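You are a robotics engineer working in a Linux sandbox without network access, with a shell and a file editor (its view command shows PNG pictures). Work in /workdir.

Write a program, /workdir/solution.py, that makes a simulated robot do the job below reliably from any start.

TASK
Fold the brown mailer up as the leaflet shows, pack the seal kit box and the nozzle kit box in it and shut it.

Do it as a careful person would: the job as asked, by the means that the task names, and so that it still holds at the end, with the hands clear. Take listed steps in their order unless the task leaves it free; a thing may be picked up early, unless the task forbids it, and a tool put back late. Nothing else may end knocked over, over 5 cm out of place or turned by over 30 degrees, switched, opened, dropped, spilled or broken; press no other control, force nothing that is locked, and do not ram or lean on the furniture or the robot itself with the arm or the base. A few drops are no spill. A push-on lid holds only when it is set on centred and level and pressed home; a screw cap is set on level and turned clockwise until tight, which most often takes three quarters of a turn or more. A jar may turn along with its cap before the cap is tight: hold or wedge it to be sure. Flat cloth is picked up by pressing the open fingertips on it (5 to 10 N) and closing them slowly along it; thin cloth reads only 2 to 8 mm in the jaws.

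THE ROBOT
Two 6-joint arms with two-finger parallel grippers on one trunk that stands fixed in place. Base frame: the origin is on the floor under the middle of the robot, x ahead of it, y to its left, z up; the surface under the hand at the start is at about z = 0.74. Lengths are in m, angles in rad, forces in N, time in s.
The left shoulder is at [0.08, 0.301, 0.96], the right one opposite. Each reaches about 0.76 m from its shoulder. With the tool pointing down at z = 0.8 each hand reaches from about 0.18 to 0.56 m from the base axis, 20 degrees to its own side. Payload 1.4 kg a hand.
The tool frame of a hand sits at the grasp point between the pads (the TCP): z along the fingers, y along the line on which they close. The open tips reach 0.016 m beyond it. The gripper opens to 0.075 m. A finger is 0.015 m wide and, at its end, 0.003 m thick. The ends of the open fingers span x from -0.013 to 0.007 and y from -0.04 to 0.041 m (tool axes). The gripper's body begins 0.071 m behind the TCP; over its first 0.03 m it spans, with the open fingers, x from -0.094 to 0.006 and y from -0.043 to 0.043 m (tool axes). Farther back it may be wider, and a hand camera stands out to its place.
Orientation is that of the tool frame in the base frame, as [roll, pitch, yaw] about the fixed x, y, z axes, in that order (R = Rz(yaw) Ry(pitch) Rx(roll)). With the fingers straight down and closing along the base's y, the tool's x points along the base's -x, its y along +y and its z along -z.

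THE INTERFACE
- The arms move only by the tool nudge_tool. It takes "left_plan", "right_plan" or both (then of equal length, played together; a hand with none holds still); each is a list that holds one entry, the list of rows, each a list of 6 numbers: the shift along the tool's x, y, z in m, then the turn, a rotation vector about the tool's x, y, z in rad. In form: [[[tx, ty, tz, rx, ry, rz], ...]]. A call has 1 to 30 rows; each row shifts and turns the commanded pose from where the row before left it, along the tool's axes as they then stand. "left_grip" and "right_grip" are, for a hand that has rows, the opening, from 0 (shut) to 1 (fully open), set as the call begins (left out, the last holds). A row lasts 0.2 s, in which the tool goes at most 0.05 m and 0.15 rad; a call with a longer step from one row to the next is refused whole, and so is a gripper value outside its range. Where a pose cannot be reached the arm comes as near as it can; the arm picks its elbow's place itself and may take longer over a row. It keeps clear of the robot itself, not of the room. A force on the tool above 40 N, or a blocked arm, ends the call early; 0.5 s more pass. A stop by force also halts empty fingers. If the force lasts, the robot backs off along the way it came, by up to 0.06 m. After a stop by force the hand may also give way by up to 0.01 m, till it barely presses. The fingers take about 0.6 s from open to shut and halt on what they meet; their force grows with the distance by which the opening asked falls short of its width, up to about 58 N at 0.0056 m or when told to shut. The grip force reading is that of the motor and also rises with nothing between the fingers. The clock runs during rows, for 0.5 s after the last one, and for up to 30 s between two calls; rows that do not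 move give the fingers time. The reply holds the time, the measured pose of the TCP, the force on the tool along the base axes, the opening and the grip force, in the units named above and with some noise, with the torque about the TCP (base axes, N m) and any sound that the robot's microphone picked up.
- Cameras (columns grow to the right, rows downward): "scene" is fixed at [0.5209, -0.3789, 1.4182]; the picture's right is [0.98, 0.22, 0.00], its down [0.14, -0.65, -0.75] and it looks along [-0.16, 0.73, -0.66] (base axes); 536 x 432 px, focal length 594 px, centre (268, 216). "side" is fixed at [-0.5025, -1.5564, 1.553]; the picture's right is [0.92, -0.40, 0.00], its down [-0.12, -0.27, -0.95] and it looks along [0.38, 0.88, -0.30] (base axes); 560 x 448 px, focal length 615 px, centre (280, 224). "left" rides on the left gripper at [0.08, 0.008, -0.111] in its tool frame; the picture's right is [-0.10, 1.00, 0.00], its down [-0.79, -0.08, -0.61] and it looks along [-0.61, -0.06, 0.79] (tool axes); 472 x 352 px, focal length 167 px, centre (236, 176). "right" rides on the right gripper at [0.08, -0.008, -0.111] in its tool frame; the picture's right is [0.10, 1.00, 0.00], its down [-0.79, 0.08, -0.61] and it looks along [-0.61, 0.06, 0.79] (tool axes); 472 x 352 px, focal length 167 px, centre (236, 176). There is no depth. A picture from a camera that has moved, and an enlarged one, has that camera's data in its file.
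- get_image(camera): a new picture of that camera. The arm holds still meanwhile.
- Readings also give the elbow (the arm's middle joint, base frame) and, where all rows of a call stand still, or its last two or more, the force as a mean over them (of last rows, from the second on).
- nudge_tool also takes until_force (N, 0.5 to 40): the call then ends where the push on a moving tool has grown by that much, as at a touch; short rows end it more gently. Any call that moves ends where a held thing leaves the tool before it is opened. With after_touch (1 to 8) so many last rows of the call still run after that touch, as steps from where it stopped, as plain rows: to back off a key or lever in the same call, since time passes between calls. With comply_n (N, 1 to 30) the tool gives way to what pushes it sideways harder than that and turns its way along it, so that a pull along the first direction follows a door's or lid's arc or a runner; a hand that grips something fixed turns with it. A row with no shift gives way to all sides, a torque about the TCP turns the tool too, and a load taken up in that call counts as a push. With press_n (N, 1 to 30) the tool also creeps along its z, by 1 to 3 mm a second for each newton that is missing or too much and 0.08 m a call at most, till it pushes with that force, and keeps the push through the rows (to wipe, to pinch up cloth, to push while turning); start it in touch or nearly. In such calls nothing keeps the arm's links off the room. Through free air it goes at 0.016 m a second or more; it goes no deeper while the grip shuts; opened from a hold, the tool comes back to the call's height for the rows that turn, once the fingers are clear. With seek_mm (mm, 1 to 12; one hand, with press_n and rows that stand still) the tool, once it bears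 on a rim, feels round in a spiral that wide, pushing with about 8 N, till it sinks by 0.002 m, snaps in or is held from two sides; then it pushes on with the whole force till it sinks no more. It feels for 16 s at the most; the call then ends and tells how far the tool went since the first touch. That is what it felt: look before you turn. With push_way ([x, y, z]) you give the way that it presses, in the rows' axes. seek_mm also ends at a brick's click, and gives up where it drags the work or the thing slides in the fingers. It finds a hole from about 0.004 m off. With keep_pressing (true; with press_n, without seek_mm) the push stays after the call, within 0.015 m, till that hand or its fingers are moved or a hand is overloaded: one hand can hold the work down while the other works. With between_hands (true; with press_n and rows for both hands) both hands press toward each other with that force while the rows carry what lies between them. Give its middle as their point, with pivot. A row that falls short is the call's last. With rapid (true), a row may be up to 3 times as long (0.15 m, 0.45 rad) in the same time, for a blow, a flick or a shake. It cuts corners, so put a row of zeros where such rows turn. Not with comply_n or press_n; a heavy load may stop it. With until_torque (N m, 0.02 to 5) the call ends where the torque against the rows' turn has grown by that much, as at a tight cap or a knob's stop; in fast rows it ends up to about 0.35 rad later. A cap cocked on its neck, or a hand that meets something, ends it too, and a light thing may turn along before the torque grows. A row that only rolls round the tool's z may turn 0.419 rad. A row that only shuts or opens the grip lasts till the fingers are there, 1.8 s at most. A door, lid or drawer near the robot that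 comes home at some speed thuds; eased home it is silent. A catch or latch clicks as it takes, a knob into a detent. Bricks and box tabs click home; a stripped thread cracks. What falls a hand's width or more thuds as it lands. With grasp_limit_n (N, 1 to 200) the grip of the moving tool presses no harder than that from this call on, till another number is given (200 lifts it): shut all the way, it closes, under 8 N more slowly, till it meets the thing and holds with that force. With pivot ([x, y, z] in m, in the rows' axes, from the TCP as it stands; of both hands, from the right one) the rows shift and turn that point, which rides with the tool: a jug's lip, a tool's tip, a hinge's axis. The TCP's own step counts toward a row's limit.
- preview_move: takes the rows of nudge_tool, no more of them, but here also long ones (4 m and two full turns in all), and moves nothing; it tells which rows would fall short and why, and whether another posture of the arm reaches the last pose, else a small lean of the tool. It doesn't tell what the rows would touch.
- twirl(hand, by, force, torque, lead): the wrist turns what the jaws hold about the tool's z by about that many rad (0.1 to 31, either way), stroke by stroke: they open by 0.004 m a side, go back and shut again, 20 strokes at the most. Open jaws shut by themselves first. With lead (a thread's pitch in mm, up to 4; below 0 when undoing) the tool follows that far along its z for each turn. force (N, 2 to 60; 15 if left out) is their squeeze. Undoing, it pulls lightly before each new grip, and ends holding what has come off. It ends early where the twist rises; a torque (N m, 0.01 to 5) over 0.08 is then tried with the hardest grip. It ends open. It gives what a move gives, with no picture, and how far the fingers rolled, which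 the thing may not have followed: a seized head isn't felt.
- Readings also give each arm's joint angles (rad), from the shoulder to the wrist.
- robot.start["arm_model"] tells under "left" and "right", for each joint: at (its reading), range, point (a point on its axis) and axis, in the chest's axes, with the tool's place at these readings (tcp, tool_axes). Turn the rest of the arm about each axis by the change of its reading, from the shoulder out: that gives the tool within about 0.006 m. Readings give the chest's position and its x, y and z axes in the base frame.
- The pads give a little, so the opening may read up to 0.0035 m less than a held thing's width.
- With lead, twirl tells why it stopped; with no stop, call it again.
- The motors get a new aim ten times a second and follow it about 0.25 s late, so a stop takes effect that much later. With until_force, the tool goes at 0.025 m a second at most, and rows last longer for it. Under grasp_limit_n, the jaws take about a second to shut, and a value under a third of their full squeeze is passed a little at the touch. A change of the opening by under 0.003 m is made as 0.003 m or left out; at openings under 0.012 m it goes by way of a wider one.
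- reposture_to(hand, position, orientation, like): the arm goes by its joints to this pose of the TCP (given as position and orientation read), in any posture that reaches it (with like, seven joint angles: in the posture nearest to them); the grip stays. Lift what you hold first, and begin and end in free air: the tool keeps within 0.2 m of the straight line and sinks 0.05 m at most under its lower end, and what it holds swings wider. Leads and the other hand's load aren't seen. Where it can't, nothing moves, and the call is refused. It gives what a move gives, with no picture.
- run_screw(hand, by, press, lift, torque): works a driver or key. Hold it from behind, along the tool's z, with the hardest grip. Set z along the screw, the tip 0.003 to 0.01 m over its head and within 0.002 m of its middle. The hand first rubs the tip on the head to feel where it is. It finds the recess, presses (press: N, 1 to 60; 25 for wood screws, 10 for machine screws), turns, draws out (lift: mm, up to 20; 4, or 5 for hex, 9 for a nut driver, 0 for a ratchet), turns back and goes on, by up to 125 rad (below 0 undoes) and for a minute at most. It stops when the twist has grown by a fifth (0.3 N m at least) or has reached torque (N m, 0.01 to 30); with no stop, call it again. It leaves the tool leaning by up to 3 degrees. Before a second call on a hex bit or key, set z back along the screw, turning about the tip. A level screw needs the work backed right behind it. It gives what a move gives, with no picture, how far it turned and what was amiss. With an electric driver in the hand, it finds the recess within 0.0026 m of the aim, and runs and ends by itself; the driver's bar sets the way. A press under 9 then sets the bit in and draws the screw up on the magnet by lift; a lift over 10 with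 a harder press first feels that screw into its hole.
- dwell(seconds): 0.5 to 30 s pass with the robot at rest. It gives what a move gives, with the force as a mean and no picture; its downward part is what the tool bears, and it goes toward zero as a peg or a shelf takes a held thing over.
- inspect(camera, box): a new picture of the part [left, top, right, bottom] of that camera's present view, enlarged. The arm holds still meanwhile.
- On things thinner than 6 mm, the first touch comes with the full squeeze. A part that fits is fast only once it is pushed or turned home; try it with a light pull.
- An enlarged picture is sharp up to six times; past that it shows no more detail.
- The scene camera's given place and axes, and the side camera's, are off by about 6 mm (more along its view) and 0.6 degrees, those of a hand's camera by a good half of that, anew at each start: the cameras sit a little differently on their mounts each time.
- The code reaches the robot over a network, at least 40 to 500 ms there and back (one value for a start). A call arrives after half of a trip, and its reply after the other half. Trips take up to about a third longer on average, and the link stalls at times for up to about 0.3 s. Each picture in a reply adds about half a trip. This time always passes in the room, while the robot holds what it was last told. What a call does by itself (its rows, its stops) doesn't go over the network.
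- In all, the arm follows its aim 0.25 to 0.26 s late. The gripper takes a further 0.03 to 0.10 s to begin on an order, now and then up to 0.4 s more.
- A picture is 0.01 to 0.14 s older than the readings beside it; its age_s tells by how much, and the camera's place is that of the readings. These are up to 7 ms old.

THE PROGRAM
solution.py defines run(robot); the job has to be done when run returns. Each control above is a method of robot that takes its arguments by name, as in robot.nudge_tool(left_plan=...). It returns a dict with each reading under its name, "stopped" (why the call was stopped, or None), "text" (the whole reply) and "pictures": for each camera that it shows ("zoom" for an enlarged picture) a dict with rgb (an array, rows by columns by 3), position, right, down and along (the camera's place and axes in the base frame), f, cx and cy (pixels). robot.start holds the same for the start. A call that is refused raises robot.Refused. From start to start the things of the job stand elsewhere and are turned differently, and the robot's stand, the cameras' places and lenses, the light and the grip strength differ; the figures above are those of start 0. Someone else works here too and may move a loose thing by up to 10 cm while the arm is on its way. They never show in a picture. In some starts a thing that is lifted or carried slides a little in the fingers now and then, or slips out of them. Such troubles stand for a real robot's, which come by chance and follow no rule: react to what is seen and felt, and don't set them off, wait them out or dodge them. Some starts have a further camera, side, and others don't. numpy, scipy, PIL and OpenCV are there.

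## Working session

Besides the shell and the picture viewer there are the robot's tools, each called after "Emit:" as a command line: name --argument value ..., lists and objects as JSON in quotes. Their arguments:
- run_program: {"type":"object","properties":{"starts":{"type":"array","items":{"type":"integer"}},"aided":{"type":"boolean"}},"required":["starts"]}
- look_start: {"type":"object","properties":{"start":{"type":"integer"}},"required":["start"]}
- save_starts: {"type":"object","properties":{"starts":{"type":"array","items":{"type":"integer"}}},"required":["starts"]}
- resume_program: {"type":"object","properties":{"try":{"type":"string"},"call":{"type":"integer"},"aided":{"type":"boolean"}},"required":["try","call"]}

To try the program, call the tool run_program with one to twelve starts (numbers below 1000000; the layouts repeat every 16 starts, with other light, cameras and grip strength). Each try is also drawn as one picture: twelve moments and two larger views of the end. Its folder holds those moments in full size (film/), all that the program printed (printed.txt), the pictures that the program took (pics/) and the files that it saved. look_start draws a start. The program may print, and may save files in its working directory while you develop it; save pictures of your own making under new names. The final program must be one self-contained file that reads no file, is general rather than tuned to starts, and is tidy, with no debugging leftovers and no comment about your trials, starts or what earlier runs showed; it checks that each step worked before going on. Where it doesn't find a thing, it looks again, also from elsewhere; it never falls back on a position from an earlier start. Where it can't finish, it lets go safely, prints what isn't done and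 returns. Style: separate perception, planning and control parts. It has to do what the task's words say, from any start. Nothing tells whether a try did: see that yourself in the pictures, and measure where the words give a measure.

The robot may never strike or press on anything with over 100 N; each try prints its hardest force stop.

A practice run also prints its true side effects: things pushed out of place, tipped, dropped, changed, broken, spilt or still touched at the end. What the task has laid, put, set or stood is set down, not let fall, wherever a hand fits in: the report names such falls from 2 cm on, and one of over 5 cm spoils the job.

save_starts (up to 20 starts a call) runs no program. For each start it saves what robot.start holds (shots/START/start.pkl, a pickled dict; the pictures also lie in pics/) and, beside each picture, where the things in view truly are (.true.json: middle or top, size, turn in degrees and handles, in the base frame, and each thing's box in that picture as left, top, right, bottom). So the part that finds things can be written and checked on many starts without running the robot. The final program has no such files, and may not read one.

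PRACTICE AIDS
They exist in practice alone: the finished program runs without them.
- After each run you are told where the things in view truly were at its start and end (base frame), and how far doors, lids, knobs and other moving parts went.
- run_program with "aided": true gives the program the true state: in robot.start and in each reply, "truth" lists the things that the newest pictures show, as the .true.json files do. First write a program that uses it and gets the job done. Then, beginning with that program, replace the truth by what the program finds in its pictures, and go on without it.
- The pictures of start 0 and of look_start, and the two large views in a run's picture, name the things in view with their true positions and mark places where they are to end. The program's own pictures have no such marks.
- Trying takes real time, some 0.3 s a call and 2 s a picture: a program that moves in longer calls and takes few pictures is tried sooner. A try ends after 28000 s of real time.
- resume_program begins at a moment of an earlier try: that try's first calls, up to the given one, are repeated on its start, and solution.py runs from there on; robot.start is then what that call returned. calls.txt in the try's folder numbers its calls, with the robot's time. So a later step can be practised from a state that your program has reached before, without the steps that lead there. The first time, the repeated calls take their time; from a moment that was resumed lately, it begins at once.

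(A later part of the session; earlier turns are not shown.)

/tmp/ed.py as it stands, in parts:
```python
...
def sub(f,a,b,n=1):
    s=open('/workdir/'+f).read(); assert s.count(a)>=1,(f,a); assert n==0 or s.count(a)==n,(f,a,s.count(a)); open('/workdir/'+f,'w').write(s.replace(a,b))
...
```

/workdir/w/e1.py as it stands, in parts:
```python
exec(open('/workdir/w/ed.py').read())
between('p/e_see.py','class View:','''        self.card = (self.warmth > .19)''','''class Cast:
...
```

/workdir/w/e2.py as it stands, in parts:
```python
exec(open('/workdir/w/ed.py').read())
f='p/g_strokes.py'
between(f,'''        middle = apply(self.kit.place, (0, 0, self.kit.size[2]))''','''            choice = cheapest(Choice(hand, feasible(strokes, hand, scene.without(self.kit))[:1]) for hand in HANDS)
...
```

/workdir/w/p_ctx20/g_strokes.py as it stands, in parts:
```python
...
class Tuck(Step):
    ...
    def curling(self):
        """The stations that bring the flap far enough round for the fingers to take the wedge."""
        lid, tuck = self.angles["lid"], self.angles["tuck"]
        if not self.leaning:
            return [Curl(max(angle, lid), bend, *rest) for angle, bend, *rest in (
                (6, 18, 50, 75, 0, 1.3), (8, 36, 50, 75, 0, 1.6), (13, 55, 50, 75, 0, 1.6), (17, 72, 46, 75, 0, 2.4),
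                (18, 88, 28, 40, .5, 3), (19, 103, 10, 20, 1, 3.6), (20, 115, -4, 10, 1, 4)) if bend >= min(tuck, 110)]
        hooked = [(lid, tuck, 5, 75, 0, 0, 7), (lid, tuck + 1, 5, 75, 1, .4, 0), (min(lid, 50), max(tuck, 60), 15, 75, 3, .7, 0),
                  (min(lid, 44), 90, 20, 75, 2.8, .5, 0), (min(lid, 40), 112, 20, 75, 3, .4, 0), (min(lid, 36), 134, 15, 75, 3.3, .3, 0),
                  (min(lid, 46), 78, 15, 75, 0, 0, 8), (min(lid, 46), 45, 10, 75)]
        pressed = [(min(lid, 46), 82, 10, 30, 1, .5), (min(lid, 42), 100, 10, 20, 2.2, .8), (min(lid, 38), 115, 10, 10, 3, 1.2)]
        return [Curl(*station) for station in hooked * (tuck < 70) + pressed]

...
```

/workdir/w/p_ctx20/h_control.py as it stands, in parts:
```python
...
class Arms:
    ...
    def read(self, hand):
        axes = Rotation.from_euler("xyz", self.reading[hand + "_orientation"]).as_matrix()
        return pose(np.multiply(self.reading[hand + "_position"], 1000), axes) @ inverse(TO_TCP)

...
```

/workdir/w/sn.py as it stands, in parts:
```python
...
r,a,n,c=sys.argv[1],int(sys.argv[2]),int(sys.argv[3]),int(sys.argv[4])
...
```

```bash
cd /workdir && python3 - <<'E'
exec(open('/workdir/w/ed.py').read())
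sub('p/g_strokes.py',"for station in hooked * (tuck < 70) + pressed]","for station in (hooked if tuck < 70 else []) + pressed]")
E
./b.py t7 runs/093_start86/22.st && cat tl.sh && cat p/j_job.py
```

```text
#!/bin/bash
# tl.sh [RUNDIR]: the tuck part of the log
R=${1:-runs/$(ls /workdir/runs | tail -1)}
sed -n '/STEP shutting/,$p' $R/log.txt | awk '/^   seen/{s=$0; next}{print $0 s; s=""}' | sed -E 's/ +/ /g; s/\[ /[/g; s/ \]/]/g; s/\(?(left|right) hand\)?: the held thing.*/slip/' | cut -c1-170
# ======================================================================================
# The job
# ======================================================================================

def stages(kits):
    """The steps in their order, in groups that can be made without moving the mailer."""
    seal, nozzle = kits
    ears = [Ear(name + " ear") for name in ("left back", "right back", "right front", "left front")]
    return [[Roll("front", WALL_HEIGHT, (-60, -40, 40, 60))],
            [Roll("tuck", TUCK_END - TUCK_Y, (-35, 0, 35)), Hoist(), Crease("front"), Crease("back")],
            ears + [Rock("left"), Rock("right"), Stand(), Wrap("left"), Seat("left"), Wrap("right"), Seat("right")],
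            [Drag(seal)], [Pack(seal, 0)], [Drag(nozzle)], [Pack(nozzle, seal.size[2])],
            [Wing("left wing"), Wing("right wing")], [Tuck(), Shut()]]


class Job:
    ATTEMPTS = 12

    def __init__(self, robot):
        self.arms = Arms(robot)
        self.eyes, self.kits = Eyes(self.arms), kit_boxes()
        self.scene = Scene(None, dict.fromkeys(CREASES, 0.0), None)
        self.hands = Hands(self.arms, self.eyes, self.scene)
        self.placed, self.lies_flat = None, True        # where the mailer was put for the work in hand, and whether it lies well
        self.to_do = [step.name for stage in stages(self.kits) for step in stage]

    def sight(self, hand):
        """Looks at the flat blank to learn where a hand truly is. Gives the view, if it served."""
        model = self.arms.models[hand]
        view = self.eyes.view(hand, self.scene.points(), (15, 4) if len(model.sightings) < 3 else (8, 1.5))
        if not locate_camera(view, self.scene.mailer):
            log('  sight', hand, 'failed', locate_camera.fit.count, locate_camera.fit.agreement)  #D
            return []
        self.arms.calibrate(hand, model.sightings + [(self.arms.joints(hand), view.camera)])
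        return [view]

    def find_blank(self):
        """Finds the flat blank from where the cameras are, and makes a first, wary map of the table."""
        arms, eyes, scene = self.arms, self.eyes, self.scene
        views = {name: eyes.view(name, None, (15, 4) if name in HANDS else (10, 1.5)) for name in ("scene",) + HANDS}
        blank, score = find_blank([views["scene"]])
        if score < .6:
            blank, score = find_blank(views.values())
        located = [name for name, view in views.items() if locate_camera(view, blank)]
        eyes.scene_camera = views["scene"].camera
        for hand in HANDS:
            arms.calibrate(hand, [(arms.joints(hand), views[hand].camera)] if hand in located else [])
        rough = Ground.around(*bare_table(views.values(), blank, [], Ground.CELL))
        under_arms = np.any([Ground.within(np.vstack(arms.points(hand)), 40) for hand in HANDS], 0)
        scene.mailer, scene.bare = blank, Ground(np.clip(rough.heights, 35, np.where(under_arms, 110, 300)), rough.table)
        log('blank', xyw(blank), score, located)  #D
        return bool(located)

    def calibrate(self):
        """Looks at the blank from all round with each hand. Gives the views if they agree with each other."""
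        arms, eyes, scene, views = self.arms, self.eyes, self.scene, []
        for hand in HANDS:
            self.hands.park(OTHER[hand])
            for number, tool in enumerate(survey_poses(hand, arms.models[hand].mount, self.hands.router(hand), scene.mailer, 7)):
                try:
                    arms.travel(hand, tool, FULL_OPENING, scene)
                except Trouble:
                    continue
                views += self.sight(hand) + ([eyes.view(hand)] if number % 3 == 2 else [])
        self.hands.park_both()
        close, last = eyes.view("scene", scene.points(), (10, 1.5)), self.sight("left") + self.sight("right")
        log('residuals', *[model.misfits for model in arms.models.values()], len(last))  #D
        steady = all(len(model.misfits) > 5 and np.median(model.misfits) < 2.5 for model in arms.models.values())
        if not (steady and last and locate_camera(close, scene.mailer)):
            return None
        eyes.scene_camera = close.camera
        return views + self.views()

    def survey(self):
        """Finds the flat blank, calibrates the cameras and the arms on it, finds the kit boxes and maps the table."""
        arms, eyes, scene = self.arms, self.eyes, self.scene
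        for _ in range(4):
            views = self.find_blank() and self.calibrate()
            if views:
                break
            self.hands.park_both()
        else:
            raise Trouble("the flat mailer is not in sight")
        change = frame_error(arms.models)
        eyes.scene_camera, scene.mailer = change @ eyes.scene_camera, change @ scene.mailer
        for view in views:
            view.camera = change @ view.camera
        for hand, model in arms.models.items():
            arms.calibrate(hand, [(q, change @ camera) for q, camera in model.sightings])
        for hand in HANDS:
            scene.bare = Ground.around(*bare_table(views, scene.mailer, [], Ground.CELL))
            with suppress(Trouble):
                views += self.views_round(hand, on_table(300, scene.mailer[1, 3] - MIRROR[hand] * 400, 180), 4)
        self.hands.park_both()
        for kit in self.kits:
            self.find_kit(kit, views)
        dump(views, blank=scene.mailer, kits=[kit.place for kit in self.kits])  #D
        scene.bare, scene.kits = Ground.around(*bare_table(views, scene.mailer, self.kits, Ground.CELL)), list(self.kits)

    def views(self, points=None):
        return [self.eyes.view(name, points) for name in ("scene",) + HANDS]

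    def close_views(self, kit, place):
        points = apply(place, kit.corners * 1.4)
        return [self.eyes.view(name, points) for name in self.eyes.facing(points)]

    def spot(self, kit, place, views=None):
        """Looks closely for a kit box near this pose. Tells whether it is there."""
        views = views or self.close_views(kit, place)
        found = fit_kit(kit, views, place)
        dump(views, kit=kit.name, place=place, found=found)  #D
        kit.place = kit.place if found is None else found
        return found is not None

    def views_round(self, hand, place, count):
        """Pictures of the table round a place, from one pose of a hand after another."""
        self.hands.park(OTHER[hand])
        for tool in survey_poses(hand, self.arms.models[hand].mount, self.hands.router(hand), place, count):
            self.arms.travel(hand, tool, FULL_OPENING, self.scene)
            yield self.eyes.view(hand)

    def find_kit(self, kit, views):
        """Finds a kit box on the table, in these pictures or else from elsewhere."""
        def found(views):
            return any(self.spot(kit, place) for place in kit_candidates(kit, views))

        if found(views):
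            return
        place = self.scene.mailer if kit.place is None else kit.place
        for hand in sorted(HANDS, key=lambda hand: np.linalg.norm(SHOULDER[hand] - place_of(place))):
            with suppress(Trouble):
                if any(found([view, self.eyes.view("scene")]) for view in self.views_round(hand, place, 3)):
                    return
        raise Trouble(f"the {kit.name} is not in sight")

    def find_mailer(self, guesses, loose, slope):
        """Finds how the mailer lies and how far its creases are bent, near these guesses or else farther off and from elsewhere.

        A mailer that shows only roughly from everywhere is taken to have come to rest on something.
        """
        scene, fits = self.scene, []
        for attempt, slope in enumerate((slope, slope, 48, 27, 40)):
            self.hands.park_both(slope)
            views = self.views(np.vstack([apply(mailer, card_points(angles)) for mailer, angles in guesses[:2]]))
            fit, shapes = fit_mailer(views, guesses, loose), [angles for _, angles in guesses]
            report(self, views, guesses, loose, fit)  #D
            self.lies_flat = fit.agreement > (.78 if attempt else .88) and fit.count > 120
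            if self.lies_flat:
                break
            fits.append(fit)
            if fit.agreement < .6:
                views = self.views()
                fit = max((fit_mailer(views, [(place, angles) for angles in shapes], loose) for place in search_mailer(views, shapes[0], scene.mailer)),
                          key=lambda fit: fit.agreement)
            scene.mailer, guesses = fit.mailer, [(fit.mailer, angles) for angles in shapes + [fit.angles]]
            loose = [name for name in CREASES if name in loose or attempt and name in unlocked(fit.angles)]
        else:
            fit = max(fits, key=lambda fit: round(fit.agreement, 1) * (fit.count > 120))
            log('   ASKEW', fit.agreement)  #D
            if fit.agreement < .6 or fit.count <= 120:
                raise Trouble("the mailer is not in sight")
        scene.mailer, scene.angles = fit.mailer, fit.angles | dict.fromkeys(locked(fit.angles), 90.0)

    def look(self, step, before):
        """Finds what has come of a step that was begun with the mailer at `before`."""
        scene, states = self.scene, [step.angles, *step.options[0].states, {**step.angles, **step.outcome()}]
        if isinstance(step, (Wrap, Seat)) and self.arms.clicks:
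            heard = dict.fromkeys((step.side + " top", step.side + " inner"), 90.0)
            scene.angles, *states = (state | heard for state in (scene.angles, *states))
        guesses = [(scene.mailer, scene.angles)] + [(before @ state.get("place", np.eye(4)), state) for state in states]
        self.find_mailer(guesses, [name for name in CREASES if np.ptp([state[name] for state in states]) > 10], step.SLOPE)
        if isinstance(step, (Drag, Pack)) and not self.spot(step.kit, step.kit.place):
            self.find_kit(step.kit, self.views())
        if isinstance(step, Pack) and step.kit.lies_in(scene.mailer):
            scene.kits.remove(step.kit)
        views = [self.eyes.view("scene")] if scene.kits else []
        for kit in scene.kits:
            if kit_gone(kit, views) and not self.spot(kit, kit.place):
                self.find_kit(kit, self.views())
                log('   kit moved', kit.name, xyw(kit.place))  #D

    def check(self, hand, kit=None):
        """With a hand poised, makes sure that the mailer, or else this kit box, is where it was when the step was planned."""
        scene = self.scene
        if kit:
            planned, views = kit.place, self.close_views(kit, kit.place)
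            seen = self.spot(kit, planned, views)
            if max(np.divide(apart(planned, kit.place), (20, 15))) > 1 or not seen and kit_gone(kit, views):
                raise Trouble(f"the {kit.name} has been moved")
            return
        views = [self.eyes.view(name, scene.points()) for name in ("scene", OTHER[hand])]
        fit = CardFit(views, scene.mailer, scene.angles, (20, 5)).refine((8, 5, 4, 3))
        if fit.agreement < .85 or carry_length(fit.mailer, scene.mailer) > 3: log('   check', fit.agreement, fit.count, xyw(inverse(scene.mailer) @ fit.mailer))  #D
        if carry_length(fit.mailer, scene.mailer) > 7 if fit.agreement > .6 else mailer_gone(scene.mailer, scene.angles, views):
            dump(views, guesses=[(scene.mailer, scene.angles)], loose=[])  #D
            raise Trouble("the mailer has been moved")

    def attempt(self, step, choice):
        """Makes a step and looks at what came of it. Tells whether it went as planned."""
        log('STEP', step.name, choice.hand, f'{choice.cost:.1f}', *[f'{k}={np.round(v, 1)}' for k, v in choice.notes.items() if np.ndim(v) < 2])  #D
        before = self.scene.mailer
        try:
            self.hands.make(step, choice, self.check)
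            made = True
        except Trouble as trouble:
            print(f"{step.name}: {trouble}")
            log('TROUBLE', trouble); self.hands.note('trouble')  #D
            self.hands.let_go()
            made = False
        self.scene.failures += [(hand, before @ strokes.tools[0, 0])
                                for hand, strokes in ((choice.hand, choice.stroke), (OTHER[choice.hand], choice.hold)) if strokes and not made]
        self.look(step, before)
        return made

    def move_mailer(self, goal):
        """Slides the mailer to a place, with a new grip as often as it takes."""
        scene = self.scene
        if goal is not scene.mailer: log('MOVE', xyw(scene.mailer), xyw(goal))  #D
        for _ in range(8):
            way = find_slide(scene, goal) if carry_length(scene.mailer, goal) > 14 else None
            if way is None:
                return
            leads = ((Lead if has_handle(scene) else Shove)(inverse(scene.mailer) @ way[:count], angles=dict(scene.angles)) for count in (15, 12, 9, 6, 4))
            lead, choice = next(((lead, choice) for lead in leads if (choice := lead.choose(scene)) and choice.cost < 4), (None, None))
            if not lead:
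                raise Trouble("no arm can move the mailer")
            self.attempt(lead, choice)

    def make_room(self, steps, stay):
        """Moves the mailer to where as many as possible of these steps can be made."""
        steps = in_turn(steps, dict(self.scene.angles))
        for count in sorted({len(steps), (len(steps) + 1) // 2, 1}, reverse=True):
            place = find_place(steps[:count], self.scene, stay)
            if place is not None:
                return self.move_mailer(place)
        raise Trouble("there is no room for it")

    def prepare(self, steps, review):
        """The first of these steps, planned for the mailer as it is, and the way to make it.

        The mailer's place is reviewed if asked, if the step cannot be made there, or if the mailer has strayed from it.
        """
        def plan():
            step = replace(steps[0], angles=dict(self.scene.angles))
            return step, step.choose(self.scene) if self.lies_flat else None

        step, choice = plan()
        if choice and not review and carry_length(self.placed, self.scene.mailer) < 25:
            return step, choice
        try:
            self.make_room(steps, stay=bool(choice))
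        except Trouble as trouble:
            print(f"{steps[0].name}: {trouble}")
            log('TROUBLE', trouble)  #D
            self.find_mailer([(self.scene.mailer, self.scene.angles)], unlocked(self.scene.angles), Step.SLOPE)
        self.placed, self.lies_flat = self.scene.mailer, True
        return plan()

    def work(self, stage):
        """Makes each step of a stage, as often as it takes till it is seen to be done."""
        scene, fresh = self.scene, True
        for number, step in enumerate(stage):
            made, scene.failures, self.arms.effort = step.SHOWS, [], 1.0
            for attempt in itertools.count():
                if made and step.done(scene):
                    break
                if attempt == self.ATTEMPTS:
                    raise Trouble(f"{step.name} did not work")
                (step, choice), fresh = self.prepare(stage[number:], fresh or attempt % 3 == 2), False
                if choice:
                    made = self.attempt(step, choice) or step.SHOWS
            self.to_do.pop(0)
            self.passed(step)  #D


def run(robot):
    job = Job(robot)
    try:
        job.survey()
        for stage in stages(job.kits):
            job.work(stage)
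        print("The mailer is folded, packed and shut.")
    except Exception as trouble:
        print(f"Stopped: {trouble}. Not done: {', '.join(job.to_do)}.")
        with suppress(Exception):
            job.hands.let_go()
            job.hands.park_both()
```

Emit:
resume_program --try "093_start86" --call 951 --aided true

```text
start 86: the program ran to its end; ended at 2419 s after 203 calls; force stops 0; side effects: none; picture: runs/099_start86/film.png
truly, at the start (base frame, m): brown mailer middle [0.46, -0.192, 0.741], turned -107.0 degrees; seal kit box middle [0.728, -0.09, 0.75], turned 170.0 degrees; brown mailer inside top [0.464, -0.193, 0.743], turned -107.0 degrees; nozzle kit box middle [0.366, -0.459, 0.75], turned 64.0 degrees; brown mailer left front ear middle [0.413, -0.066, 0.741], turned to -0.0 degrees (shut 90.0, open 0.0); port cap middle [0.212, -0.456, 0.751], turned -135.0 degrees; brown mailer front wall middle [0.381, -0.168, 0.741], turned to 0.0 degrees (shut 90.0, open 0.0); brown mailer right front ear middle [0.351, -0.272, 0.741], turned to -0.0 degrees (shut 90.0, open 0.0); brown mailer right inner wall middle [0.406, -0.373, 0.741], turned to -0.0 degrees (shut 90.0, open 0.0); brown mailer right wall top middle [0.416, -0.34, 0.741], turned to -0.0 degrees (shut 90.0, open 0.0); inlet valve middle [0.253, -0.511, 0.753], turned -135.0 degrees; brown mailer right outer wall middle [0.426, -0.307, 0.741], turned to -0.0 degrees (shut 90.0, open 0.0); brown mailer left outer wall middle [0.495, -0.077, 0.741], turned to -0.0 degrees (shut 90.0, open 0.0); brown mailer left wall top middle [0.505, -0.044, 0.741], turned to -0.0 degrees (shut 90.0, open 0.0); brown mailer left inner wall middle [0.514, -0.011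, 0.741], turned to -0.0 degrees (shut 90.0, open 0.0); port cap middle [0.168, -0.5, 0.751], turned -135.0 degrees
truly, at the end (base frame, m): brown mailer middle [0.508, -0.275, 0.741], turned -43.0 degrees; brown mailer inside top [0.511, -0.272, 0.743], turned -43.0 degrees; nozzle kit box middle [0.507, -0.28, 0.773], turned 139.0 degrees; inlet valve middle [0.338, -0.596, 0.753], turned -85.0 degrees; inlet valve middle [0.295, -0.554, 0.753], turned -110.0 degrees; inlet valve middle [0.253, -0.511, 0.753], turned -135.0 degrees; leaflet middle [0.411, -0.804, 0.873], turned -135.0 degrees; port cap middle [0.212, -0.456, 0.751], turned -135.0 degrees; port cap middle [0.168, -0.5, 0.751], turned -135.0 degrees; port cap middle [0.124, -0.544, 0.751], turned -135.0 degrees; brown mailer left wall top middle [0.445, -0.217, 0.805], turned to 83.6 degrees (shut 90.0, open 0.0); brown mailer left outer wall middle [0.443, -0.215, 0.773], turned to 89.6 degrees (shut 90.0, open 0.0); brown mailer left lid wing middle [0.454, -0.225, 0.824], turned to 97.0 degrees (shut 90.0, open 0.0); brown mailer left inner wall middle [0.448, -0.22, 0.775], turned to 95.7 degrees (shut 90.0, open 0.0); brown mailer front wall middle [0.473, -0.313, 0.773], turned to 89.5 degrees (shut 90.0, open 0.0); brown mailer back wall middle [0.543, -0.237, 0.773], turned to 90.1 degrees (shut 90.0, open 0.0)
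truly, parts that move: brown mailer left front ear turns from 90 (shut) to 0 (open) degrees: -0 at the start, -0 to 89.5 on the way, 89.4 at the end; brown mailer front wall turns from 90 (shut) to 0 (open) degrees: 0 at the start, 0 to 91 on the way, 89.5 at the end; brown mailer right front ear turns from 90 (shut) to 0 (open) degrees: -0 at the start, -0 to 89.5 on the way, 89.4 at the end; brown mailer right inner wall turns from 90 (shut) to 0 (open) degrees: -0 at the start, -0 to 87.4 on the way, 87.4 at the end; brown mailer right wall top turns from 90 (shut) to 0 (open) degrees: -0 at the start, -0 to 93.8 on the way, 91.9 at the end; brown mailer right outer wall turns from 90 (shut) to 0 (open) degrees: -0 at the start, -0 to 89.6 on the way, 89.6 at the end; brown mailer left outer wall turns from 90 (shut) to 0 (open) degrees: -0 at the start, -0 to 89.6 on the way, 89.6 at the end; brown mailer left wall top turns from 90 (shut) to 0 (open) degrees: -0 at the start, -0 to 85.2 on the way, 83.6 at the end
shutting the lid: the tuck flap has not gone in
moving the mailer: the front wall is not in the right hand
shutting the lid: no arm can move the mailer
shutting the lid: the tuck flap has not gone in
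```

```bash
cd /workdir && ./tl.sh; ls runs/099_start86 | head -80; cat w/sn.py
```

```text
STEP shutting the lid right 0.0 x=0.0 flip=-1.0 pitch=0.0
 [976] 4,-3 lag [0.3 -3.] lead [0. 0.] sq 0 R err[0.3 -0.4 3.1] w50.0 
 [977] 6,18 lag [-5.6 -4.7] lead [0.1 -1.2] sq 0 R err[-1.1 5. 6.3] w55.6 
 [978] 8,36 lag [-2.2 -2.5] lead [-2.1 -3.1] sq 0 R err[0.2 3.9 5.9] w55.9 
 [979] 13,55 lag [-0.7 1.9] lead [-3. -4.1] sq 0 R err[0.5 3.5 2.4] w55.9 
 [980] 17,72 lag [0.8 -0.8] lead [-3.3 -3.3] sq 0 R err[1. 2.2 4.4] w55.9 
 [981] 30,70 lag [1.6 2.7] lead [-3. -3.6] sq 0 R err[1.3 1.2 1.3] w55.9 
 [982] 50,55 lag [-0.5 1.8] lead [-2.3 -2.6] sq 0 R err[2. 2.7 1.1] w55.9 
 [983] 67,50 lag [1.1 2.1] lead [-2.5 -1.8] sq 0 R err[1.6 1.4 0.1] w56.1 
 [984] 80,86 lag [7.4 2.3] lead [-2.1 -1.] sq 0 R err[2.2 -5.3 -0.6] w69.9 
 [988] risen (4.887399488511085, 0.411773899516998) R err[-0.5 -0.2 -4.9] w69.9 
TROUBLE the tuck flap has not gone in seen 57,6 ag=0.99/341/0.9 dy=-1 true 56,7 r51 r2[-8.4 -30.7]
 [991] trouble R err[-0.5 -0.2 -4.9] w69.9 dM=[-1.3 1.5 -0.3] lid=56 tuck=7 lt=85 li=94 rt=94 ri=86
 look72 [999] t=83 ag=0.97/714 dM=[-0.6 0.6 -0.2] lid=55 tuck=8 rw=91 ERR [0.9 -1.2 -0.1] lt+5 li-4 rt-4
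 places 3302 2967 tried 6 rough 2.69 best 3.38 shutting the lid
MOVE [444.6 -133.6 -88.9] [460. -120. -50.]
STEP moving the mailer right 2.5 x=-50.0 flip=1.0 pitch=15.0
 check 0.99 380 [4.3 2.2 -0.3]
TROUBLE the front wall is not in the right hand
 [1009] trouble R err[-2.7 3. 14.9] w0.0 dM=[6.4 6.2 -1.7] lt=85 li=94 rt=93 ri=86
 look73 [1017] t=124 ag=0.02/12 dM=[42.3 45.4 27.2] front=87 lid=52 ERR [-95.6 77.4 -17.] lid+6 tuck+7
 look74 [1025] t=136 ag=0.90/580 dM=[-0. -0.4 0.1] front=90 lid=47 tuck=0 ERR [0.3 -0.1 -0.1] lt+5 li-5
TROUBLE no arm can move the mailer
 look75 [1028] t=141 ag=0.91/585 dM=[-0. 0. -0.] ERR [0.3 -0.1 -0.1] lt+5 li-5
STEP shutting the lid right 2.3 x=0.0 flip=1.0 pitch=0.0
 [1039] 47,0 lag [0.6 1.1] lead [0. 0.] sq 0 L err[0. -1.2 2.8] w0.0 R err[0.1 -0.6 -1.1] w74.8 dM=[-0.1 0. 0.] lt=85 li=95 rt=93 ri=86
 [1041] 47,0 lag [0.2 0.9] lead [0.2 0.4] sq 0 L err[0. -1.2 2.8] w0.0 R err[-0.2 -0.4 -1.3] w74.8 dM=[-0.1 0. 0.] lt=85 li=95 rt=93 ri=86
 [1043] 47,1 lag [-3.4 -2.9] lead [0.3 0.8] sq 0 L err[0.1 -1.3 2.8] w0.0 R err[2.1 3. 2.8] w74.8 dM=[-0.2 0.3 0.2] lt=85 li=95 rt=93 ri=86
 [1045] 47,60 lag [-14.7 0.6] lead [-1. -0.4] sq 0 L err[0.1 -1.3 2.7] w0.0 R err[2.9 15.2 1.6] w74.8 dM=[-0.1 1.1 0.3] lt=85 li=95 rt=93 ri=86
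 [1047] 44,90 lag [-7.6 -2.4] lead [-6.9 -0.1] sq 0 L err[0.1 -1.3 2.8] w0.0 R err[2.4 13.9 4.] w74.8 dM=[-0.1 1.1 0.3] lt=85 li=95 rt=93 ri=86
 [1051] 40,112 lag [-3. -7.4] lead [-10. -1.1] sq 0 L err[0.5 -0.3 2.7] w0.0 R err[4.2 12.2 10.4] w74.8 dM=[0.2 3.2 0.5] lt=84 li=95 rt=93 ri=86 seen 48,70 ag=0.88/233/0.
 [1055] 36,134 lag [0.8 -8.6] lead [-11.2 -4.] sq 0 L err[2.5 13.5 -0.1] w0.0 R err[3.7 9.8 14.5] w74.8 dM=[-0.1 21.4 0.4] tilt=17 lid=59 tuck=15 lt=84 li=95 rt=93 ri=86 
 [1058] 46,78 lag [6.9 8.4] lead [-10.8 -7.4] sq 0 L err[1.9 8.2 0.4] w0.0 R err[1.6 3.8 -0.6] w74.8 dM=[-0.9 13.6 0.6] lid=60 tuck=8 lt=84 li=95 rt=93 ri=87
 [1060] 46,45 lag [7.9 2.2] lead [-8.1 -4.1] sq 0 L err[1.9 7.9 0.4] w0.0 R err[1.6 0.1 2.2] w74.8 dM=[-0.9 13.4 0.5] lid=54 tuck=8 lt=84 li=95 rt=93 ri=87
 [1062] 46,82 lag [2.7 0.] lead [-4.9 -3.2] sq 0 L err[2. 8. 0.4] w0.0 R err[1.7 2.1 3.5] w74.8 dM=[-0.9 13.4 0.5] lid=52 tuck=9 lt=84 li=95 rt=93 ri=87
 [1064] 42,100 lag [-1.7 -0.9] lead [-3.8 -3.2] sq 0 L err[2.3 8.6 0.3] w0.0 R err[3.1 5.3 4.9] w66.8 dM=[-1. 13.6 0.6] tuck=7 lt=84 li=95 rt=93 ri=87
 [1068] 38,115 lag [-10.1 2.3] lead [-4.5 -3.5] sq 0 L err[2.4 8.8 0.3] w0.0 R err[4. 14.3 2.6] w52.7 dM=[-0.9 13.5 0.6] lid=42 tuck=4 lt=84 li=95 rt=92 ri=87 seen 40,94 
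 [1072] 41,119 lag [9.7 8.8] lead [-8.5 -2.6] sq 0 L err[1.9 7.4 0.3] w0.0 R err[1.4 -1.1 -6.5] w39.3 dM=[-2.9 4.1 0.5] lid=53 tuck=-18 lt=84 li=95 rt=92 ri=87 seen 54,78
 [1076] 44,124 lag [9.5 5.8] lead [-4.6 0.9] sq 0 L err[1.9 6.8 0.3] w0.0 R err[0.4 -4.7 -7.3] w36.3 dM=[-2.9 4.1 0.5] lid=56 tuck=-21 lt=84 li=95 rt=92 ri=87 seen 56,76 
 [1080] 47,124 lag [7.4 4.9] lead [-0.8 3.3] sq 0 L err[1.7 6.2 0.4] w0.0 R err[0. -6.4 -8.7] w36.3 dM=[-2.9 4.1 0.5] lid=56 tuck=-19 lt=84 li=95 rt=92 ri=87 seen 56,125 
 [1084] 55,124 lag [5.6 4.8] lead [2.1 5.2] sq 0 L err[1.7 5.7 0.3] w0.0 R err[-0.2 -7.4 -10.8] w36.3 dM=[-2.9 4.1 0.5] lid=63 tuck=-17 lt=84 li=95 rt=92 ri=87 seen 63,56
 [1086] 63,122 lag [3.2 3.5] lead [4.4 7.1] sq 0 L err[1.8 5.2 0.4] w0.0 R err[-0.4 -7. -11.4] w36.3 dM=[-2.9 4.1 0.5] lid=69 tuck=-14 lt=84 li=95 rt=92 ri=87
 [1088] 68,118 lag [2.8 -1.9] lead [5.6 8.6] sq 0 L err[1.9 4.9 0.4] w0.0 R err[-0.1 -7.9 -7.4] w41.6 dM=[-2.8 4.1 0.6] lid=68 tuck=-8 lt=84 li=95 rt=92 ri=87
 [1090] 70,101 lag [1.1 -2.9] lead [6.7 7.8] sq 0 L err[1.8 4.7 0.3] w0.0 R err[0.2 -8. -4.4] w45.8 dM=[-2.9 4. 0.6] lid=66 tuck=-21 lt=84 li=95 rt=92 ri=87
 [1092] 72,100 lag [-0.2 -3.4] lead [7.2 6.7] sq 0 L err[1.9 4.5 0.4] w0.0 R err[-0.8 -7. -2.8] w50.0 dM=[-3. 4.1 0.6] lid=67 tuck=-34 lt=84 li=95 rt=92 ri=87
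 [1094] 75,98 lag [-0.4 -1.7] lead [7.1 5.3] sq 0 L err[1.8 4.4 0.3] w0.0 R err[0. -6.7 -3.1] w54.0 dM=[-3. 4.1 0.6] lid=71 tuck=-46 lt=84 li=95 rt=92 ri=87
 [1096] 79,96 lag [-1.3 1.4] lead [6.9 4.6] sq 0 L err[1.8 4.3 0.3] w0.0 R err[0.8 -5.7 -5.5] w62.4 dM=[-2.6 4.9 0.5] lid=77 tuck=-48 lt=84 li=95 rt=92 ri=87
 [1098] 85,92 lag [-4.2 2.6] lead [6.4 5.2] sq 0 L err[1.8 4.1 0.3] w0.0 R err[1.7 -2.2 -7.] w70.6 dM=[-2.8 5.5 0.6] lid=83 tuck=-50 lt=84 li=95 rt=92 ri=87
 [1100] 92,88 lag [-3.4 1.1] lead [4.8 6.2] sq 0 L err[1.8 4. 0.3] w0.0 R err[1.7 -1.3 -6.7] w70.6 dM=[-2.8 5.6 0.6] lid=89 tuck=-55 lt=84 li=95 rt=92 ri=87
 [1105] risen (4.68834403051129, 0.5663222198058657) L err[1.7 2.9 0.3] w0.0 R err[-0.3 1.7 -4.4] w70.3 dM=[-2.8 5.5 0.4] lid=55 tuck=-7 lt=84 li=96 rt=92 ri=87
 look84 [1116] t=284 ag=0.93/423 dM=[-2.9 4.7 0.3] lid=57 tuck=-2 ERR [0.2 -0.8 -0.4] lt+6 li-6 seen 56,80 ag=0.88/225/0.6 dy=5 true 55,-7 r45 r2[-10.7 -17.2]
STEP shutting the lid right 2.0 x=0.0 flip=1.0 pitch=0.0
 [1127] 57,-2 lag [-0.5 -3.6] lead [0. 0.] sq 0 L err[0.6 -1.5 5.2] w0.0 R err[0.5 0.5 3.8] w75.0 dM=[0.1 0.6 0.2] lt=84 li=96 rt=92 ri=87
 [1129] 57,-2 lag [-0.2 -1.2] lead [-0.2 -1.4] sq 0 L err[0.4 -1.7 5.1] w0.0 R err[0.1 0.4 2.7] w75.0 dM=[0.1 0.6 0.2] lt=84 li=96 rt=92 ri=87
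 [1131] 57,-1 lag [-3.3 0.7] lead [-0.3 -1.9] sq 0 L err[0.5 -1.5 5.1] w0.0 R err[0.9 3.5 1.7] w75.0 dM=[0.3 1.3 0.3] lid=54 lt=84 li=96 rt=92 ri=87
 [1133] 50,60 lag [-16.1 2.5] lead [-1.6 -1.6] sq 0 L err[0.6 -1.4 4.9] w0.0 R err[2.8 17.2 0.9] w75.0 dM=[0.2 2.8 0.5] lid=55 tuck=1 lt=84 li=96 rt=92 ri=87
 [1135] 44,90 lag [-7. -1.9] lead [-8.1 -0.6] sq 0 L err[0.6 -1.4 4.8] w0.0 R err[2.2 14.4 4.1] w75.0 dM=[0.2 2.8 0.5] lid=55 tuck=1 lt=84 li=96 rt=92 ri=87
 [1139] 40,112 lag [27.1 0.6] lead [-10.9 -1.3] sq 0 L err[0.6 -1.3 4.7] w0.0 R err[2.4 15.1 8.] w75.0 dM=[-0.2 0.4 0.1] lid=51 tuck=1 lt=84 li=96 rt=92 ri=87 seen 51,73 
 [1142] risen (5.0518170005222665, 0.49256742384109903) L err[0.9 -0.3 4.5] w0.0 R err[0.5 0.2 -5.] w69.9 dM=[-0.2 1.4 0.2] lid=41 lt=84 li=96 rt=92 ri=87
TROUBLE the tuck flap has not gone in seen 40,89 ag=0.92/207/0.7 dy=1 true 41,-1 r21 r2[-3.7 -52.5]
 [1145] trouble L err[0.9 -0.3 4.5] w0.0 R err[0.5 0.2 -5.] w69.9 dM=[-0.1 0.5 0.1] lid=41 lt=84 li=96 rt=92 ri=87
 look87 [1154] t=342 ag=0.95/428 dM=[-0.1 0.1 -0.1] lid=45 ERR [0.2 -0.1 0.] lt+6 li-6
ABORT shutting the lid did not work
took 341.78
calls.txt
film
film.png
log.txt
look70.pkl
look71.pkl
look72.pkl
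look73.pkl
look74.pkl
look75.pkl
look76.pkl
look77.pkl
look78.pkl
look79.pkl
look80.pkl
look81.pkl
look82.pkl
look83.pkl
look84.pkl
look85.pkl
look86.pkl
look87.pkl
pics
printed.txt
s000.png
s001.png
s002.png
s003.png
s004.png
s005.png
s006.png
s007.png
s008.png
s009.png
s010.png
s011.png
s012.png
s013.png
s014.png
s015.png
s016.png
s017.png
s018.png
s019.png
s020.png
s021.png
s022.png
s023.png
s024.png
s025.png
s026.png
s027.png
s028.png
s029.png
s030.png
s031.png
s032.png
s033.png
s034.png
s035.png
solution.py
import sys,cv2,glob,numpy as np
# sn.py RUN first count ncol
r,a,n,c=sys.argv[1],int(sys.argv[2]),int(sys.argv[3]),int(sys.argv[4])
fs=sorted(glob.glob(f'/workdir/runs/{r}/s[0-9]*.png'))[a:a+n]; ims=[cv2.imread(f) for f in fs]; ims+=[ims[0]*0]*(-len(ims)%c)
cv2.imwrite('/workdir/w/a.png',np.vstack([np.hstack(ims[i:i+c]) for i in range(0,len(ims),c)]))
```

```bash
cd /workdir && python3 w/sn.py 099_start86 0 12 4 && python3 -c "
import cv2;print(cv2.imread('/workdir/w/a.png').shape)"
```

```text
Traceback (most recent call last):
  File "/workdir/w/sn.py", line 5, in <module>
    cv2.imwrite('/workdir/w/a.png',np.vstack([np.hstack(ims[i:i+c]) for i in range(0,len(ims),c)]))
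                                              ~~~~~~~~~^^^^^^^^^^^^
ValueError: all the input array dimensions except for the concatenation axis must match exactly, but along dimension 0, the array at index 0 has size 320 and the array at index 1 has size 384
```

View /workdir/w/a.png

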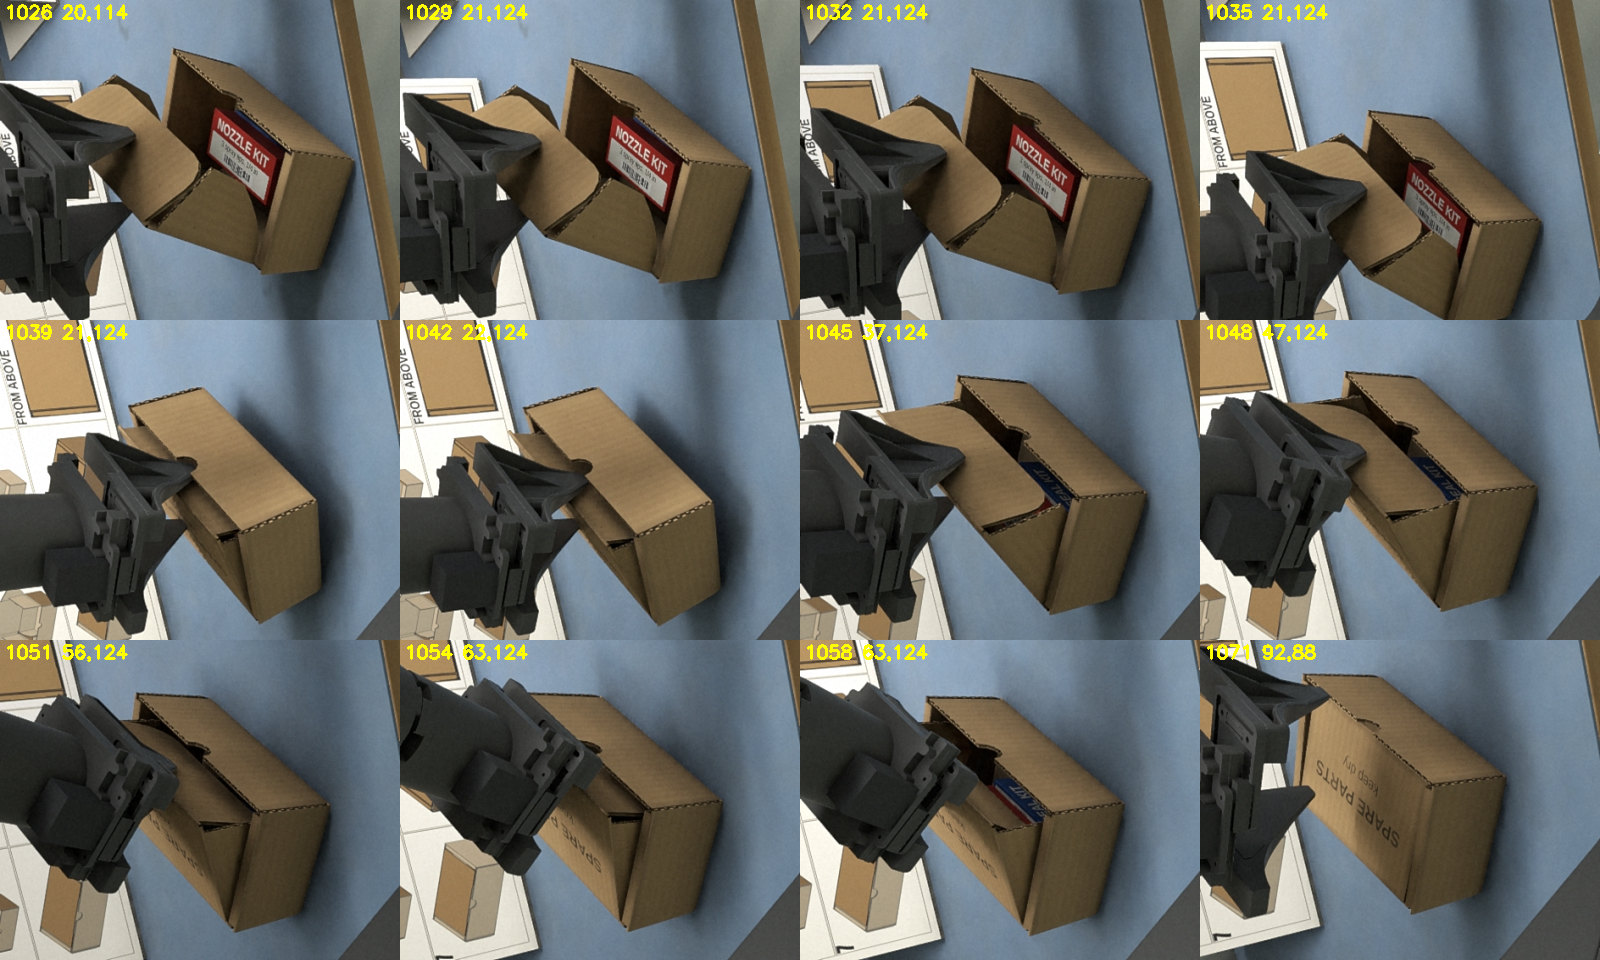

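```bash
cd /workdir && sed -i 's/ims=\[cv2.imread(f) for f in fs\];/ims=[cv2.resize(cv2.imread(f),(400,320)) for f in fs];/' w/sn.py && python3 w/sn.py 099_start86 0 16 4
```

```text
(no output)
```

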